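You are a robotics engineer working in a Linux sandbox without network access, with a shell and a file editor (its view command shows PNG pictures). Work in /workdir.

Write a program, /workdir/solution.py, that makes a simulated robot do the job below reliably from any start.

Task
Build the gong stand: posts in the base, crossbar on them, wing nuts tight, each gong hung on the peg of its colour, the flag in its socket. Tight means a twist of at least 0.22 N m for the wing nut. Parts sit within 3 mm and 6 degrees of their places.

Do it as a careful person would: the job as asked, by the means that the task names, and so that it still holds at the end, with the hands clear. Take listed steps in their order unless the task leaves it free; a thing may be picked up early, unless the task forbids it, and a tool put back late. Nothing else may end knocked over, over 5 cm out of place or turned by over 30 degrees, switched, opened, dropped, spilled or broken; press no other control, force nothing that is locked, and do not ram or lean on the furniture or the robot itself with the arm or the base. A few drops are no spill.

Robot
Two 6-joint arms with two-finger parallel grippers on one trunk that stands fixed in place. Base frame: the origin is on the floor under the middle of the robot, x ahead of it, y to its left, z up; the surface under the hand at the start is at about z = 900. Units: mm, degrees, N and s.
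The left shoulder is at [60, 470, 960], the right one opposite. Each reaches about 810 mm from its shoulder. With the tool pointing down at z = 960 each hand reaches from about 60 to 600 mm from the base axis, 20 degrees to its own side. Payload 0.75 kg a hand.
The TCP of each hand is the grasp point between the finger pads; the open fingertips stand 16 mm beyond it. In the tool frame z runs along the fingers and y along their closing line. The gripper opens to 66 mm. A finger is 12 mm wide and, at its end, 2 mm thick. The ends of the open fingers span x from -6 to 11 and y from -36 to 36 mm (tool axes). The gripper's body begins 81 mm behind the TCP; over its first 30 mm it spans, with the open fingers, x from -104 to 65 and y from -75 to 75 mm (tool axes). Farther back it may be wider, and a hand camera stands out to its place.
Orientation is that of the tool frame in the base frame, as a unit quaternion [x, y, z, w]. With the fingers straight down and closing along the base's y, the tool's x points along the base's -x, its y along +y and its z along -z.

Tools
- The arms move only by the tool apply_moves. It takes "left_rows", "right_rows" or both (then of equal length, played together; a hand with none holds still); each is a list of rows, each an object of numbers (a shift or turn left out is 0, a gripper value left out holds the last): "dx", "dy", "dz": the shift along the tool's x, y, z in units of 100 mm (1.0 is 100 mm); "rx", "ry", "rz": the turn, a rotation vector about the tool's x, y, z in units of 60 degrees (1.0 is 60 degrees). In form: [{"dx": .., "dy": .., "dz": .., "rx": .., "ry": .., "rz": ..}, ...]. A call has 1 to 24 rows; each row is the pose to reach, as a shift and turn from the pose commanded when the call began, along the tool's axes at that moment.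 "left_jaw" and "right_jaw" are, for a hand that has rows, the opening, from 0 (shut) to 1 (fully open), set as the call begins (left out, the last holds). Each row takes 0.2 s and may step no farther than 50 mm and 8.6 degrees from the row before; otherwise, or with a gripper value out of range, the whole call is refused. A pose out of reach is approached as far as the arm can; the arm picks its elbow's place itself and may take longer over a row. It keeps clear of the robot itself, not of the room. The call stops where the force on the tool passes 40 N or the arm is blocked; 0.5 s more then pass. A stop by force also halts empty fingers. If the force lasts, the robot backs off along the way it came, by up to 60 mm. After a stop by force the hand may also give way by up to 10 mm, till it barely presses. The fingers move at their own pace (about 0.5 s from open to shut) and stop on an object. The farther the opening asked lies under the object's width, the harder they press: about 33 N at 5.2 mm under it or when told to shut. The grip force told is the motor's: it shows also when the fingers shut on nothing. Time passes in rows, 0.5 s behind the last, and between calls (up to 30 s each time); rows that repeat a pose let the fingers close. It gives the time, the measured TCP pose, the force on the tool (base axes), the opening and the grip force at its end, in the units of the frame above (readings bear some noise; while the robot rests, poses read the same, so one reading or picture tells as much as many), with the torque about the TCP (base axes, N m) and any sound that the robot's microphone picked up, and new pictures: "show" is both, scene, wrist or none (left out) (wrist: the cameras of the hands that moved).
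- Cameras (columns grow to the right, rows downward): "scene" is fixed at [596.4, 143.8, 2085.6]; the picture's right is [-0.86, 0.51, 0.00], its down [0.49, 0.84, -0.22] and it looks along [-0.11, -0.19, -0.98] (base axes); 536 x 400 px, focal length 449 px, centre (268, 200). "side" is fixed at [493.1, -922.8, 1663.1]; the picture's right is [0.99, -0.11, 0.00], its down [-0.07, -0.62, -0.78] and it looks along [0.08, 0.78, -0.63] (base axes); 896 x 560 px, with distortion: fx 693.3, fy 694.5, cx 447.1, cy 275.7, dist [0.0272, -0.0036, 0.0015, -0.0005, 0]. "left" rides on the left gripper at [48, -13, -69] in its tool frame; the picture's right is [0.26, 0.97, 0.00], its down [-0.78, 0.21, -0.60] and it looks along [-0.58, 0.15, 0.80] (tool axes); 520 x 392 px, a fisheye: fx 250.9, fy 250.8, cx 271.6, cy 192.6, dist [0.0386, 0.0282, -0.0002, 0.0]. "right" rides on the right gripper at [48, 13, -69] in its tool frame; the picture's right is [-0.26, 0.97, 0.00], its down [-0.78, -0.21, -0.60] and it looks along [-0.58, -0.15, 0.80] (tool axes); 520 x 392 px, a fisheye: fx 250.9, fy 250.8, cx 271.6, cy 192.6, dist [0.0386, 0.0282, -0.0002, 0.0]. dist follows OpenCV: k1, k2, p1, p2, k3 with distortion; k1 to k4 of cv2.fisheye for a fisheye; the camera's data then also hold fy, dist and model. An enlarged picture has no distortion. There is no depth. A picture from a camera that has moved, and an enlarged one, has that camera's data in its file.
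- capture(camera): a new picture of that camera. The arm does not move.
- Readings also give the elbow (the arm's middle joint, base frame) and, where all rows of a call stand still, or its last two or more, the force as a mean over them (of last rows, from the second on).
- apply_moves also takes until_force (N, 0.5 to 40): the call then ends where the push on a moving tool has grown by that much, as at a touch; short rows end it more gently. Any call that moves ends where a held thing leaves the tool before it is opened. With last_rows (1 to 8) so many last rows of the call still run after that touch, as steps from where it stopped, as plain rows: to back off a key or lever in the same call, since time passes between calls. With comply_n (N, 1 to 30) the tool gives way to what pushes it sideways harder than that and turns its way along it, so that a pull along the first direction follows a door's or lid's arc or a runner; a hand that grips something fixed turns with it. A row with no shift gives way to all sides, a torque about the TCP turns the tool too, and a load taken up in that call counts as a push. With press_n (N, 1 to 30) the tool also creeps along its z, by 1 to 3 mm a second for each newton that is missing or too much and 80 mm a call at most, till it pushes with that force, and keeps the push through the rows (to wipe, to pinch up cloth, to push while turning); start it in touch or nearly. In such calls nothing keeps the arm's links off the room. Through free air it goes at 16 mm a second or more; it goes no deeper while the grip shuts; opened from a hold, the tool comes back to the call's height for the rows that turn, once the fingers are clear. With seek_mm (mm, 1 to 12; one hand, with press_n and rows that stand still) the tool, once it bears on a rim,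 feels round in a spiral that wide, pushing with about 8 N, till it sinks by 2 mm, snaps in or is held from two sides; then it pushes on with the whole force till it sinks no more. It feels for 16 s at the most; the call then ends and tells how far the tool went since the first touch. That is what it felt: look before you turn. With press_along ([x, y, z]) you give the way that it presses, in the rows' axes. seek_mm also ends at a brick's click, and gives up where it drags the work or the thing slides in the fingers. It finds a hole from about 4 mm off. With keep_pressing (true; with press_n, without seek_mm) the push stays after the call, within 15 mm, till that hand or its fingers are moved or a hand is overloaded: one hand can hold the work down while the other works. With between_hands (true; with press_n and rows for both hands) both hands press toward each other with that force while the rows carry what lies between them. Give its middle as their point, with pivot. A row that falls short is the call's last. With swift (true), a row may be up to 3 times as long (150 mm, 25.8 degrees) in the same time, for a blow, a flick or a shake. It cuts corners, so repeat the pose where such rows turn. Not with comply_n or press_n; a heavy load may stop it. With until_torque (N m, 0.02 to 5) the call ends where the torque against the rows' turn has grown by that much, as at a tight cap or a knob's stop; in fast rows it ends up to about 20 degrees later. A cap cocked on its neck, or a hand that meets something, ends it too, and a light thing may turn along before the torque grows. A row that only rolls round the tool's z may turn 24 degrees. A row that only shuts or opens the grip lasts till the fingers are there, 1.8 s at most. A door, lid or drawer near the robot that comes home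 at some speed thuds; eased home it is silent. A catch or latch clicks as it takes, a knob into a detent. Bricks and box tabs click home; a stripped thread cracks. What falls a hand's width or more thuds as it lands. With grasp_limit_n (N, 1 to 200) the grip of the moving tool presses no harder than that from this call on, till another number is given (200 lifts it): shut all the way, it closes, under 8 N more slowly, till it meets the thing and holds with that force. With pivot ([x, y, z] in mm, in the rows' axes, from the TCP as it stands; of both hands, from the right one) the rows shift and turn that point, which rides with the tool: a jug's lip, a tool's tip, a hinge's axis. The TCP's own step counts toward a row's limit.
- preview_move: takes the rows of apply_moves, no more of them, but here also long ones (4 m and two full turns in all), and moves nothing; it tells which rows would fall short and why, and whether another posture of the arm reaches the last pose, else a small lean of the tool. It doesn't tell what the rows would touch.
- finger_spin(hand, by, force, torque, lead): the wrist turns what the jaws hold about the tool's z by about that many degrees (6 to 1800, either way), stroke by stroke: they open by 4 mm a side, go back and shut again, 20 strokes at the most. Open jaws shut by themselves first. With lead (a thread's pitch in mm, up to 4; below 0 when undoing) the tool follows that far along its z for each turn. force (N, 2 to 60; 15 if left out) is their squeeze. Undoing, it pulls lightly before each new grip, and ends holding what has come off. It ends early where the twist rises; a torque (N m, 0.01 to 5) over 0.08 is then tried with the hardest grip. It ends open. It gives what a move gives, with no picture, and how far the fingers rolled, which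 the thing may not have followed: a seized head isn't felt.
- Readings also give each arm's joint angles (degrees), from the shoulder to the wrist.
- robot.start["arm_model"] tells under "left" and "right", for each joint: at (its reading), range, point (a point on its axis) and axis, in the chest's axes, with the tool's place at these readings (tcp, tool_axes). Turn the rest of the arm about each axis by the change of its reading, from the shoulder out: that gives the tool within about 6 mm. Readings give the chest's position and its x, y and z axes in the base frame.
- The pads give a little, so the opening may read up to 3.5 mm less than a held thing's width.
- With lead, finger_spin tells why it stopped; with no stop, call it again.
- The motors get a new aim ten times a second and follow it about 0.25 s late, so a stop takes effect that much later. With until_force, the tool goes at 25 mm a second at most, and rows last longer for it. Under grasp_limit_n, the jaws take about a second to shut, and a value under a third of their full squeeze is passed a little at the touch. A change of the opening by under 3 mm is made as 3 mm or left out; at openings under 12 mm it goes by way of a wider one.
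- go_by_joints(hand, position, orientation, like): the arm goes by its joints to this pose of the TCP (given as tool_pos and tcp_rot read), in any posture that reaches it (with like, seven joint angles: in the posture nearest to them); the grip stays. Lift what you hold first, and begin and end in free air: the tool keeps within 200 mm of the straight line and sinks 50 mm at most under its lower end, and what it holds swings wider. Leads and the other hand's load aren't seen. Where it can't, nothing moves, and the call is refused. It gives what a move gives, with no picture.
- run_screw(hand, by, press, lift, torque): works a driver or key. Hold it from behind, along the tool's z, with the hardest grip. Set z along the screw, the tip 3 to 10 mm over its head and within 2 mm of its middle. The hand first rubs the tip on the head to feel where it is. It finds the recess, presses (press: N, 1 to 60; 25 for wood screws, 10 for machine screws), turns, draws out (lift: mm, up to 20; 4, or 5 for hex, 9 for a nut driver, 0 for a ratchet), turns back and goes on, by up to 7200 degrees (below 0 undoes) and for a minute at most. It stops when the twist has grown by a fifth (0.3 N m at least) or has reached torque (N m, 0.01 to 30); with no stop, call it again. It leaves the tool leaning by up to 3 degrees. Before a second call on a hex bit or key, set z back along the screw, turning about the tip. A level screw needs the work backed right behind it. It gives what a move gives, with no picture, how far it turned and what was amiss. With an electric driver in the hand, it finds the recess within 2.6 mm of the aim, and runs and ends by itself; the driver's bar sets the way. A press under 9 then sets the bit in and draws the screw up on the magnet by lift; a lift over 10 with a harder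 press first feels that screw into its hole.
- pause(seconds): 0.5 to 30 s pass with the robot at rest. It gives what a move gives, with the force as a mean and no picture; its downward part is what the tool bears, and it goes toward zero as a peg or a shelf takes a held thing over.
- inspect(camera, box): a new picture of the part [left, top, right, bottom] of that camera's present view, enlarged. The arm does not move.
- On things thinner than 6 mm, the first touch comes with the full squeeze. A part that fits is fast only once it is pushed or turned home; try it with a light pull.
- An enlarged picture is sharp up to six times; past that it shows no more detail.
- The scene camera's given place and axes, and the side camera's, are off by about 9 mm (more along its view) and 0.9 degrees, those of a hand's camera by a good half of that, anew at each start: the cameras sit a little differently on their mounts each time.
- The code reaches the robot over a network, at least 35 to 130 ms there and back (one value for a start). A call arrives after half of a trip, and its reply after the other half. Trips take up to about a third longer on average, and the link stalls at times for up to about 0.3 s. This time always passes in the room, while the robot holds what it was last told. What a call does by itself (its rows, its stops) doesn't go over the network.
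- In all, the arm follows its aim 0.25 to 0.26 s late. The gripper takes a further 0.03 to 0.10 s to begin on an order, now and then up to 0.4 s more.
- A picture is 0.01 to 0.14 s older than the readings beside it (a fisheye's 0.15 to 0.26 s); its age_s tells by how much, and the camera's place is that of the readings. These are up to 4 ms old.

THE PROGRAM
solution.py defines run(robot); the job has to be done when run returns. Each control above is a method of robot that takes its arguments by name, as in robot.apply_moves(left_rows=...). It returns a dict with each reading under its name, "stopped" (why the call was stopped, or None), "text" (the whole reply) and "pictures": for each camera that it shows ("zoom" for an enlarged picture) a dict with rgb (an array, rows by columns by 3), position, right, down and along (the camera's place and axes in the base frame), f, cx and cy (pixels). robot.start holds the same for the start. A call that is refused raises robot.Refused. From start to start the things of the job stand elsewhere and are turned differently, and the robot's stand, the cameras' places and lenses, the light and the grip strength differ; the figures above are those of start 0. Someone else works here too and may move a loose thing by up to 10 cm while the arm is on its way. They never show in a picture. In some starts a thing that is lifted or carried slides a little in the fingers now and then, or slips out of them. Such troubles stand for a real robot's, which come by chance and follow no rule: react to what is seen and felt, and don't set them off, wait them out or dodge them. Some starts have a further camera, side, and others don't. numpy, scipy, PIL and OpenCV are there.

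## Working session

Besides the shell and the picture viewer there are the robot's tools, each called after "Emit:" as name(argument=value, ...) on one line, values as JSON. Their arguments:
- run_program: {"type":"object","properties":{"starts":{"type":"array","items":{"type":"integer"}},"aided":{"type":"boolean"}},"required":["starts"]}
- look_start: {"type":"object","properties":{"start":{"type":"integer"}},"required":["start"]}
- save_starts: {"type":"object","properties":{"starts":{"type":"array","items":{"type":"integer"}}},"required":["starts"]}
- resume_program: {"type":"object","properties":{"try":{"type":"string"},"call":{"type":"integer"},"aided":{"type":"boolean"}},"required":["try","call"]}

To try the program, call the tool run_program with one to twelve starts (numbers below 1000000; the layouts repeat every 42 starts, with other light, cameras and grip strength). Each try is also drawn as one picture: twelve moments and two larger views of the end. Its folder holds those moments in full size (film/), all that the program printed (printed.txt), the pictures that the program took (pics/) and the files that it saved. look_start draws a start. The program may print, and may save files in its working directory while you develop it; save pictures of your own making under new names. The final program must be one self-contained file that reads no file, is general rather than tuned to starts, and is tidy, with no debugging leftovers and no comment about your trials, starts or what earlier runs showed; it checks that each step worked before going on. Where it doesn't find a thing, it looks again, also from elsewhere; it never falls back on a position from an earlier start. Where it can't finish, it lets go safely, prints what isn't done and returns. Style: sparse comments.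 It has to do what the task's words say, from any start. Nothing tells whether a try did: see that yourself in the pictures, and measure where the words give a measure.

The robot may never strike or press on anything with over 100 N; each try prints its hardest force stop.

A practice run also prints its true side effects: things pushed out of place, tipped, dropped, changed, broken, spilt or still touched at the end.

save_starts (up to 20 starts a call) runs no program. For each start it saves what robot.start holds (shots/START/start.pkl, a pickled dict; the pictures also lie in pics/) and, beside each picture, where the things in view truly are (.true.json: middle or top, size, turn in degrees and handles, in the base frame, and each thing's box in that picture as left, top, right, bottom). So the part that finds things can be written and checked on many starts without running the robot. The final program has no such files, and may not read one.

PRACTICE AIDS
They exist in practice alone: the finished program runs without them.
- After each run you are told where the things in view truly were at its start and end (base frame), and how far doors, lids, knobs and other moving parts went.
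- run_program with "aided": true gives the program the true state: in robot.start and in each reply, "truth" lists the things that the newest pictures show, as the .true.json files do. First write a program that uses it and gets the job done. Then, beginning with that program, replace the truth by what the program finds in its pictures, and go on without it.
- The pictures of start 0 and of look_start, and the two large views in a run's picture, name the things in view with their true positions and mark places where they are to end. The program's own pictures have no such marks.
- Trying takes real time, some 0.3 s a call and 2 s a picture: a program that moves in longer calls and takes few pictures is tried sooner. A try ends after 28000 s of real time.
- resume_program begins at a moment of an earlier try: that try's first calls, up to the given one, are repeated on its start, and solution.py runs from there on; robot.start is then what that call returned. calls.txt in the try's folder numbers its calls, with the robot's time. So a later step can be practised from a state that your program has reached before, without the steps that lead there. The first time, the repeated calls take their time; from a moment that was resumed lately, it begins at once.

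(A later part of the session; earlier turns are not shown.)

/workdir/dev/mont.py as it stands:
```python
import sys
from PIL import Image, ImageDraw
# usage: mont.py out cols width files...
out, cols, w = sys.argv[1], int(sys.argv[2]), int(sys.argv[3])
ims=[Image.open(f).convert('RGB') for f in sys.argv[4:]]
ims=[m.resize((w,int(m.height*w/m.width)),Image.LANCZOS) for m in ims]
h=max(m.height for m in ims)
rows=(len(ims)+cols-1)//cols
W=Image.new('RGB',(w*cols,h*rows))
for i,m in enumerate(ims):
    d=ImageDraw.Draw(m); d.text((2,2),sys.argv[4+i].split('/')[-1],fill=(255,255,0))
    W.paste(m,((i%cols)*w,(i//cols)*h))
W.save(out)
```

Emit:
run_program(starts=[62,63,64,65,66,67,68,69])

```text
start 62: the program ran to its end; ended at 1571 s after 899 calls; force stops 0; side effects: none; picture: runs/037_start62/film.png
truly, at the start (base frame, mm): gong stand base middle [408.0, 18.0, 917.0], turned -98.0 degrees; square post middle [411.0, -261.0, 974.0], turned -100.0 degrees; square post middle [403.0, -311.0, 974.0], turned -100.0 degrees; white gong middle [359.0, 314.0, 942.0], turned -85.0 degrees; yellow gong middle [439.0, 263.0, 940.0], turned -85.0 degrees; orange gong middle [429.0, 378.0, 938.0], turned -85.0 degrees; red gong middle [354.0, 372.0, 936.0], turned -85.0 degrees; green gong middle [434.0, 320.0, 935.0], turned -85.0 degrees; blue gong middle [364.0, 256.0, 933.0], turned -85.0 degrees; crossbar middle [307.0, 56.0, 914.0], turned -91.0 degrees; wind flag middle [392.0, -376.0, 942.0], turned -100.0 degrees; wing nut middle [246.0, 13.0, 908.0], turned -110.0 degrees; wing nut middle [305.0, -351.0, 908.0], turned 27.0 degrees; wax tin lid middle [525.0, -120.0, 919.0], turned -90.0 degrees; paste wax tin middle [525.0, -120.0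, 910.0], turned -90.0 degrees; slotted gong holder middle [397.0, 317.0, 908.0], turned -85.0 degrees
truly, at the end (base frame, mm): gong stand base middle [408.0, 18.0, 917.0], turned -98.0 degrees; square post middle [427.0, 152.0, 977.0], turned -10.0 degrees; square post middle [390.0, -116.0, 977.0], turned -101.0 degrees; white gong middle [398.0, 122.0, 1003.0], turned -98.0 degrees; yellow gong middle [391.0, 76.0, 1005.0], turned -98.0 degrees; orange gong middle [386.0, 33.0, 1007.0], turned -98.0 degrees; red gong middle [380.0, -6.0, 1009.0], turned -98.0 degrees; green gong middle [375.0, -44.0, 1011.0], turned -98.0 degrees; blue gong middle [370.0, -81.0, 1012.0], turned -98.0 degrees; crossbar middle [396.0, 20.0, 1034.0], turned -98.0 degrees; wind flag middle [407.0, 3.0, 1071.0], turned -98.0 degrees; wing nut middle [426.0, 152.0, 1045.0], turned 54.0 degrees; wing nut middle [390.0, -116.0, 1045.0], turned 154.0 degrees; hex key middle [525.0, 580.0, 902.0], turned -70.0 degrees; empty rifle magazine middle [525.0, 685.0, 927.0], turned -78.0 degrees; post holder middle [401.0, -312.0, 912.0], turned -99.0 degrees
truly, parts that move: top store unit drawer slides from 0 (shut) to 475 (open) mm: 0 at the start, 0 to 0 on the way, 0 at the end; kitchen scale tare button slides from 0 (shut) to 2 (open) mm: -0 at the start, -0 to -0 on the way, -0 at the end
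The gong stand is built.
troubles [] sim 1570.6
calls 899 real 1808

start 63: the program ran to its end; ended at 1678 s after 1009 calls; force stops 0; side effects: none; picture: runs/037_start63/film.png
truly, at the start (base frame, mm): gong stand base middle [475.0, 51.0, 917.0], turned -93.0 degrees; square post middle [497.0, -181.0, 974.0], turned -104.0 degrees; square post middle [485.0, -229.0, 974.0], turned -104.0 degrees; white gong middle [400.0, 325.0, 942.0], turned -87.0 degrees; yellow gong middle [479.0, 271.0, 940.0], turned -87.0 degrees; orange gong middle [472.0, 387.0, 938.0], turned -87.0 degrees; red gong middle [396.0, 383.0, 936.0], turned -87.0 degrees; green gong middle [476.0, 329.0, 935.0], turned -87.0 degrees; blue gong middle [403.0, 267.0, 933.0], turned -87.0 degrees; crossbar middle [379.0, 40.0, 914.0], turned -92.0 degrees; wind flag middle [468.0, -294.0, 942.0], turned -104.0 degrees; wing nut middle [308.0, -142.0, 908.0], turned -86.0 degrees; wing nut middle [394.0, -213.0, 908.0], turned 36.0 degrees; slotted gong holder middle [438.0, 327.0, 908.0], turned -87.0 degrees; post holder middle [485.0, -229.0, 912.0], turned -104.0 degrees; rifle scope middle [625.0, 192.0, 929.0], turned -88.0 degrees
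truly, at the end (base frame, mm): gong stand base middle [474.0, 50.0, 917.0], turned -93.0 degrees; square post middle [482.0, 185.0, 977.0], turned -6.0 degrees; square post middle [466.0, -85.0, 977.0], turned -96.0 degrees; white gong middle [456.0, 154.0, 1003.0], turned -93.0 degrees; yellow gong middle [451.0, 107.0, 1005.0], turned -94.0 degrees; orange gong middle [450.0, 64.0, 1007.0], turned -93.0 degrees; red gong middle [448.0, 24.0, 1009.0], turned -93.0 degrees; green gong middle [446.0, -14.0, 1011.0], turned -93.0 degrees; blue gong middle [443.0, -51.0, 1012.0], turned -93.0 degrees; crossbar middle [461.0, 51.0, 1034.0], turned -93.0 degrees; wind flag middle [474.0, 33.0, 1070.0], turned -90.0 degrees; wing nut middle [482.0, 185.0, 1045.0], turned 81.0 degrees; wing nut middle [466.0, -85.0, 1045.0], turned 84.0 degrees; slotted gong holder middle [434.0, 328.0, 908.0], turned -86.0 degrees; hex key middle [575.0, 630.0, 902.0], turned -70.0 degrees; empty rifle magazine middle [575.0, 735.0, 927.0], turned -78.0 degrees
The gong stand is built.
troubles [('Slipped the yellow gong slipped from the lef', 1)] sim 1678.4
calls 1009 real 1936

start 64: the program ran to its end; ended at 1688 s after 937 calls; force stops 0; side effects: none; picture: runs/037_start64/film.png
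truly, at the start (base frame, mm): gong stand base middle [452.0, 17.0, 917.0], turned -88.0 degrees; square post middle [469.0, -194.0, 974.0], turned -88.0 degrees; square post middle [471.0, -244.0, 974.0], turned -88.0 degrees; white gong middle [386.0, 309.0, 942.0], turned -104.0 degrees; yellow gong middle [446.0, 235.0, 940.0], turned -104.0 degrees; orange gong middle [474.0, 347.0, 938.0], turned -104.0 degrees; red gong middle [400.0, 365.0, 936.0], turned -104.0 degrees; green gong middle [460.0, 291.0, 935.0], turned -104.0 degrees; blue gong middle [372.0, 253.0, 933.0], turned -104.0 degrees; crossbar middle [362.0, -10.0, 914.0], turned -89.0 degrees; wind flag middle [473.0, -311.0, 942.0], turned -88.0 degrees; wing nut middle [383.0, -224.0, 908.0], turned -54.0 degrees; wing nut middle [331.0, -327.0, 908.0], turned 83.0 degrees; slotted gong holder middle [423.0, 300.0, 908.0], turned -104.0 degrees; post holder middle [471.0, -244.0, 912.0], turned -88.0 degrees; wax tin lid middle [575.0, -120.0, 919.0], turned -90.0 degrees
truly, at the end (base frame, mm): gong stand base middle [451.0, 17.0, 917.0], turned -89.0 degrees; square post middle [448.0, 152.0, 977.0], turned 88.0 degrees; square post middle [454.0, -118.0, 977.0], turned 178.0 degrees; white gong middle [423.0, 119.0, 1003.0], turned -89.0 degrees; yellow gong middle [425.0, 72.0, 1005.0], turned -88.0 degrees; orange gong middle [428.0, 29.0, 1007.0], turned -88.0 degrees; red gong middle [427.0, -11.0, 1009.0], turned -89.0 degrees; green gong middle [428.0, -49.0, 1011.0], turned -89.0 degrees; blue gong middle [428.0, -86.0, 1012.0], turned 91.0 degrees; crossbar middle [439.0, 18.0, 1034.0], turned -89.0 degrees; wind flag middle [452.0, 0.0, 1070.0], turned -88.0 degrees; wing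 nut middle [448.0, 152.0, 1045.0], turned 103.0 degrees; wing nut middle [454.0, -118.0, 1045.0], turned 137.0 degrees; hex key middle [575.0, 580.0, 902.0], turned -70.0 degrees; slotted gong holder middle [420.0, 300.0, 908.0], turned -104.0 degrees; empty rifle magazine middle [575.0, 685.0, 927.0], turned -78.0 degrees
truly, parts that move: top store unit drawer slides from 0 (shut) to 475 (open) mm: 0 at the start, 0 to 0 on the way, 0 at the end; kitchen scale tare button slides from 0 (shut) to 2 (open) mm: -0 at the start, -0 to -0 on the way, -0 at the end
The gong stand is built.
troubles [] sim 1687.6
calls 937 real 1922

start 65: the program ran to its end; ended at 1809 s after 1044 calls; force stops 0; side effects: none; picture: runs/037_start65/film.png
truly, at the start (base frame, mm): gong stand base middle [503.0, 23.0, 917.0], turned -97.0 degrees; square post middle [499.0, -176.0, 974.0], turned -85.0 degrees; square post middle [503.0, -226.0, 974.0], turned -85.0 degrees; white gong middle [464.0, 283.0, 942.0], turned -90.0 degrees; yellow gong middle [540.0, 225.0, 940.0], turned -90.0 degrees; orange gong middle [540.0, 341.0, 938.0], turned -90.0 degrees; red gong middle [464.0, 341.0, 936.0], turned -90.0 degrees; green gong middle [540.0, 283.0, 935.0], turned -90.0 degrees; blue gong middle [464.0, 225.0, 933.0], turned -90.0 degrees; crossbar middle [378.0, 7.0, 914.0], turned -86.0 degrees; wind flag middle [509.0, -293.0, 942.0], turned -85.0 degrees; wing nut middle [432.0, -228.0, 908.0], turned 127.0 degrees; wing nut middle [398.0, -328.0, 908.0], turned 162.0 degrees; post holder middle [503.0, -226.0, 912.0], turned -85.0 degrees; empty rifle magazine middle [625.0, 685.0, 927.0], turned -78.0 degrees; wax tin lid middle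 [625.0, -120.0, 919.0], turned -90.0 degrees
truly, at the end (base frame, mm): gong stand base middle [503.0, 23.0, 917.0], turned -97.0 degrees; square post middle [519.0, 157.0, 977.0], turned 80.0 degrees; square post middle [485.0, -112.0, 977.0], turned -99.0 degrees; white gong middle [490.0, 127.0, 1003.0], turned -97.0 degrees; yellow gong middle [484.0, 80.0, 1005.0], turned -97.0 degrees; orange gong middle [479.0, 38.0, 1007.0], turned -97.0 degrees; red gong middle [475.0, -2.0, 1009.0], turned -97.0 degrees; green gong middle [469.0, -40.0, 1011.0], turned -96.0 degrees; blue gong middle [465.0, -77.0, 1012.0], turned -97.0 degrees; crossbar middle [489.0, 24.0, 1034.0], turned -97.0 degrees; wind flag middle [518.0, 21.0, 1071.0], turned -6.0 degrees; wing nut middle [519.0, 157.0, 1045.0], turned 81.0 degrees; wing nut middle [485.0, -112.0, 1045.0], turned 148.0 degrees; hex key middle [625.0, 580.0, 902.0], turned -70.0 degrees; empty rifle magazine middle [625.0, 685.0, 927.0], turned -78.0 degrees; slotted gong holder middle [500.0, 283.0, 908.0], turned -90.0 degrees
truly, parts that move: top store unit drawer slides from 0 (shut) to 475 (open) mm: 0 at the start, 0 to 0 on the way, 0 at the end
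The gong stand is built.
troubles [('Slipped the post slipped from the right hand', 1), ('Slipped the post slipped from the left hand ', 1)] sim 1808.8
calls 1044 real 2026

start 66: the program ran to its end; ended at 1859 s after 1063 calls; force stops 0; side effects: none; picture: runs/037_start66/film.png
truly, at the start (base frame, mm): gong stand base middle [526.0, -98.0, 917.0], turned -88.0 degrees; square post middle [512.0, -306.0, 974.0], turned -101.0 degrees; square post middle [502.0, -355.0, 974.0], turned -101.0 degrees; white gong middle [388.0, 216.0, 942.0], turned -88.0 degrees; yellow gong middle [466.0, 161.0, 940.0], turned -88.0 degrees; orange gong middle [462.0, 276.0, 938.0], turned -88.0 degrees; red gong middle [386.0, 274.0, 936.0], turned -88.0 degrees; green gong middle [464.0, 218.0, 935.0], turned -88.0 degrees; blue gong middle [390.0, 158.0, 933.0], turned -88.0 degrees; crossbar middle [400.0, -201.0, 914.0], turned 82.0 degrees; wind flag middle [489.0, -421.0, 942.0], turned -101.0 degrees; wing nut middle [383.0, -415.0, 908.0], turned -137.0 degrees; wing nut middle [397.0, -479.0, 908.0], turned -27.0 degrees; slotted gong holder middle [426.0, 217.0, 908.0], turned -88.0 degrees; post holder middle [502.0, -355.0, 912.0], turned -101.0 degrees; wax tin lid middle [625.0, -220.0, 919.0], turned -90.0 degrees
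truly, at the end (base frame, mm): gong stand base middle [476.0, -83.0, 917.0], turned -71.0 degrees; square post middle [431.0, 45.0, 977.0], turned -73.0 degrees; square post middle [520.0, -210.0, 977.0], turned -73.0 degrees; white gong middle [419.0, 5.0, 1003.0], turned -71.0 degrees; yellow gong middle [434.0, -39.0, 1005.0], turned 109.0 degrees; orange gong middle [448.0, -80.0, 1007.0], turned -71.0 degrees; red gong middle [461.0, -118.0, 1009.0], turned 109.0 degrees; green gong middle [475.0, -154.0, 1011.0], turned -71.0 degrees; blue gong middle [487.0, -188.0, 1012.0], turned 109.0 degrees; crossbar middle [463.0, -88.0, 1034.0], turned -71.0 degrees; wind flag middle [480.0, -98.0, 1071.0], turned -70.0 degrees; wing nut middle [431.0, 45.0, 1045.0], turned 108.0 degrees; wing nut middle [520.0, -210.0, 1045.0], turned 150.0 degrees; post holder middle [500.0, -357.0, 912.0], turned -101.0 degrees; empty rifle magazine middle [625.0, 585.0, 927.0], turned -78.0 degrees; hex key middle [625.0, 480.0, 902.0], turned -70.0 degrees
truly, parts that move: top store unit drawer slides from 0 (shut) to 475 (open) mm: 0 at the start, 0 to 0 on the way, 0 at the end
The gong stand is built.
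troubles [('Trouble the right hand missed the orange gon', 3)] sim 1858.8
calls 1063 real 2057

start 67: the program ran to its end; ended at 3561 s after 1232 calls; force stops 0; side effects: none; picture: runs/037_start67/film.png
truly, at the start (base frame, mm): gong stand base middle [498.0, -81.0, 917.0], turned -95.0 degrees; square post middle [506.0, -360.0, 974.0], turned -121.0 degrees; square post middle [481.0, -402.0, 974.0], turned -121.0 degrees; white gong middle [410.0, 219.0, 942.0], turned -110.0 degrees; yellow gong middle [462.0, 139.0, 940.0], turned -110.0 degrees; orange gong middle [502.0, 248.0, 938.0], turned -110.0 degrees; red gong middle [430.0, 274.0, 936.0], turned -110.0 degrees; green gong middle [482.0, 193.0, 935.0], turned -110.0 degrees; blue gong middle [390.0, 165.0, 933.0], turned -110.0 degrees; crossbar middle [399.0, -152.0, 914.0], turned -91.0 degrees; wind flag middle [447.0, -460.0, 942.0], turned -121.0 degrees; wing nut middle [543.0, -270.0, 908.0], turned -102.0 degrees; wing nut middle [581.0, -451.0, 908.0], turned -41.0 degrees; slotted gong holder middle [446.0, 206.0, 908.0], turned -110.0 degrees; post holder middle [481.0, -403.0, 912.0], turned -121.0 degrees; wax tin lid middle [625.0, -220.0, 919.0], turned -90.0 degrees
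truly, at the end (base frame, mm): gong stand base middle [486.0, -56.0, 917.0], turned -91.0 degrees; square post middle [489.0, 79.0, 977.0], turned -1.0 degrees; square post middle [484.0, -191.0, 977.0], turned -91.0 degrees; white gong middle [410.0, 219.0, 942.0], turned -110.0 degrees; yellow gong middle [462.0, 139.0, 940.0], turned -110.0 degrees; orange gong middle [502.0, 248.0, 938.0], turned -110.0 degrees; red gong middle [430.0, 274.0, 936.0], turned -110.0 degrees; green gong middle [482.0, 193.0, 935.0], turned -110.0 degrees; blue gong middle [390.0, 165.0, 933.0], turned -110.0 degrees; crossbar middle [474.0, -55.0, 1034.0], turned -91.0 degrees; wind flag middle [444.0, -459.0, 942.0], turned -120.0 degrees; wing nut middle [489.0, 79.0, 1051.0], turned 90.0 degrees; wing nut middle [484.0, -191.0, 1051.0], turned 180.0 degrees; post holder middle [478.0, -401.0, 912.0], turned -121.0 degrees; empty rifle magazine middle [625.0, 585.0, 927.0], turned -78.0 degrees; hex key middle [625.0, 480.0, 902.0], turned -70.0 degrees
truly, parts that move: kitchen scale tare button slides from 0 (shut) to 2 (open) mm: -0 at the start, -0 to -0 on the way, -0 at the end; top store unit drawer slides from 0 (shut) to 475 (open) mm: 0 at the start, 0 to 0 on the way, 0 at the end
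Gave up: the wing nut is nowhere to be seen.
Not done: a wing nut on its stud, a wing nut tight, a wing nut tight, the blue gong on its peg, the white gong on its peg, the red gong on its peg, the yellow gong on its peg, the green gong on its peg, the orange gong on its peg, the flag in its socket.
troubles [('Slipped the wing nut slipped from the right ', 2), ('Trouble the wing nut is nowhere to be seen l', 7)] sim 3561.1
calls 1232 real 3946

start 68: the program ran to its end; ended at 1597 s after 938 calls; force stops 0; side effects: none; picture: runs/037_start68/film.png
truly, at the start (base frame, mm): gong stand base middle [444.0, -59.0, 917.0], turned -84.0 degrees; square post middle [476.0, -295.0, 974.0], turned -73.0 degrees; square post middle [490.0, -343.0, 974.0], turned -73.0 degrees; white gong middle [403.0, 274.0, 942.0], turned -82.0 degrees; yellow gong middle [486.0, 227.0, 940.0], turned -82.0 degrees; orange gong middle [470.0, 342.0, 938.0], turned -82.0 degrees; red gong middle [395.0, 331.0, 936.0], turned -82.0 degrees; green gong middle [478.0, 284.0, 935.0], turned -82.0 degrees; blue gong middle [411.0, 216.0, 933.0], turned -82.0 degrees; crossbar middle [324.0, -65.0, 914.0], turned -91.0 degrees; wind flag middle [510.0, -407.0, 942.0], turned -73.0 degrees; wing nut middle [373.0, -257.0, 908.0], turned 166.0 degrees; wing nut middle [379.0, -363.0, 908.0], turned 109.0 degrees; slotted gong holder middle [440.0, 279.0, 908.0], turned -82.0 degrees; wax tin lid middle [575.0, -170.0, 919.0], turned -90.0 degrees; paste wax tin middle [575.0, -170.0, 910.0], turned -90.0 degrees
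truly, at the end (base frame, mm): gong stand base middle [444.0, -58.0, 917.0], turned -84.0 degrees; square post middle [431.0, 76.0, 977.0], turned 93.0 degrees; square post middle [457.0, -192.0, 977.0], turned 94.0 degrees; white gong middle [410.0, 41.0, 1003.0], turned -84.0 degrees; yellow gong middle [414.0, -6.0, 1005.0], turned -84.0 degrees; orange gong middle [416.0, -49.0, 1007.0], turned -84.0 degrees; red gong middle [422.0, -89.0, 1009.0], turned 95.0 degrees; green gong middle [426.0, -126.0, 1011.0], turned 94.0 degrees; blue gong middle [429.0, -163.0, 1012.0], turned 95.0 degrees; crossbar middle [431.0, -60.0, 1034.0], turned -85.0 degrees; wind flag middle [445.0, -73.0, 1071.0], turned -84.0 degrees; wing nut middle [430.0, 75.0, 1045.0], turned 94.0 degrees; wing nut middle [457.0, -192.0, 1045.0], turned 163.0 degrees; empty rifle magazine middle [575.0, 635.0, 927.0], turned -78.0 degrees; hex key middle [575.0, 530.0, 902.0], turned -70.0 degrees; post holder middle [489.0, -344.0, 912.0], turned -73.0 degrees
truly, parts that move: kitchen scale tare button slides from 0 (shut) to 2 (open) mm: -0 at the start, -0 to -0 on the way, -0 at the end
The gong stand is built.
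troubles [] sim 1597.3
calls 938 real 1833

start 69: the program ran to its end; ended at 1749 s after 1003 calls; force stops 0; side effects: none; picture: runs/037_start69/film.png
truly, at the start (base frame, mm): gong stand base middle [521.0, -43.0, 917.0], turned -88.0 degrees; square post middle [487.0, -294.0, 974.0], turned -83.0 degrees; square post middle [493.0, -343.0, 974.0], turned -83.0 degrees; white gong middle [420.0, 282.0, 942.0], turned -102.0 degrees; yellow gong middle [483.0, 210.0, 940.0], turned -102.0 degrees; orange gong middle [506.0, 324.0, 938.0], turned -102.0 degrees; red gong middle [432.0, 339.0, 936.0], turned -102.0 degrees; green gong middle [495.0, 267.0, 935.0], turned -102.0 degrees; blue gong middle [408.0, 225.0, 933.0], turned -102.0 degrees; crossbar middle [398.0, -93.0, 914.0], turned -87.0 degrees; wind flag middle [501.0, -410.0, 942.0], turned -83.0 degrees; wing nut middle [398.0, -280.0, 908.0], turned -43.0 degrees; wing nut middle [371.0, -426.0, 908.0], turned 177.0 degrees; slotted gong holder middle [457.0, 274.0, 908.0], turned -102.0 degrees; post holder middle [493.0, -343.0, 912.0], turned -83.0 degrees; wax tin lid middle [625.0, -170.0, 919.0], turned -90.0 degrees
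truly, at the end (base frame, mm): gong stand base middle [488.0, -45.0, 917.0], turned -77.0 degrees; square post middle [456.0, 86.0, 977.0], turned 12.0 degrees; square post middle [519.0, -177.0, 977.0], turned -79.0 degrees; white gong middle [439.0, 48.0, 1003.0], turned -76.0 degrees; yellow gong middle [449.0, 2.0, 1005.0], turned -76.0 degrees; orange gong middle [461.0, -39.0, 1007.0], turned 103.0 degrees; red gong middle [470.0, -78.0, 1009.0], turned 103.0 degrees; green gong middle [479.0, -115.0, 1011.0], turned 104.0 degrees; blue gong middle [488.0, -151.0, 1012.0], turned 103.0 degrees; crossbar middle [474.0, -48.0, 1034.0], turned -76.0 degrees; wind flag middle [490.0, -60.0, 1071.0], turned -77.0 degrees; wing nut middle [456.0, 86.0, 1045.0], turned 100.0 degrees; wing nut middle [519.0, -177.0, 1045.0], turned 161.0 degrees; post holder middle [493.0, -344.0, 912.0], turned -83.0 degrees; slotted gong holder middle [456.0, 275.0, 908.0], turned -102.0 degrees; empty rifle magazine middle [625.0, 635.0, 927.0], turned -78.0 degrees
truly, parts that move: top store unit drawer slides from 0 (shut) to 475 (open) mm: 0 at the start, 0 to 0 on the way, 0 at the end; kitchen scale tare button slides from 0 (shut) to 2 (open) mm: -0 at the start, -0 to -0 on the way, -0 at the end
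The gong stand is built.
troubles [] sim 1748.7
calls 1003 real 1976
```

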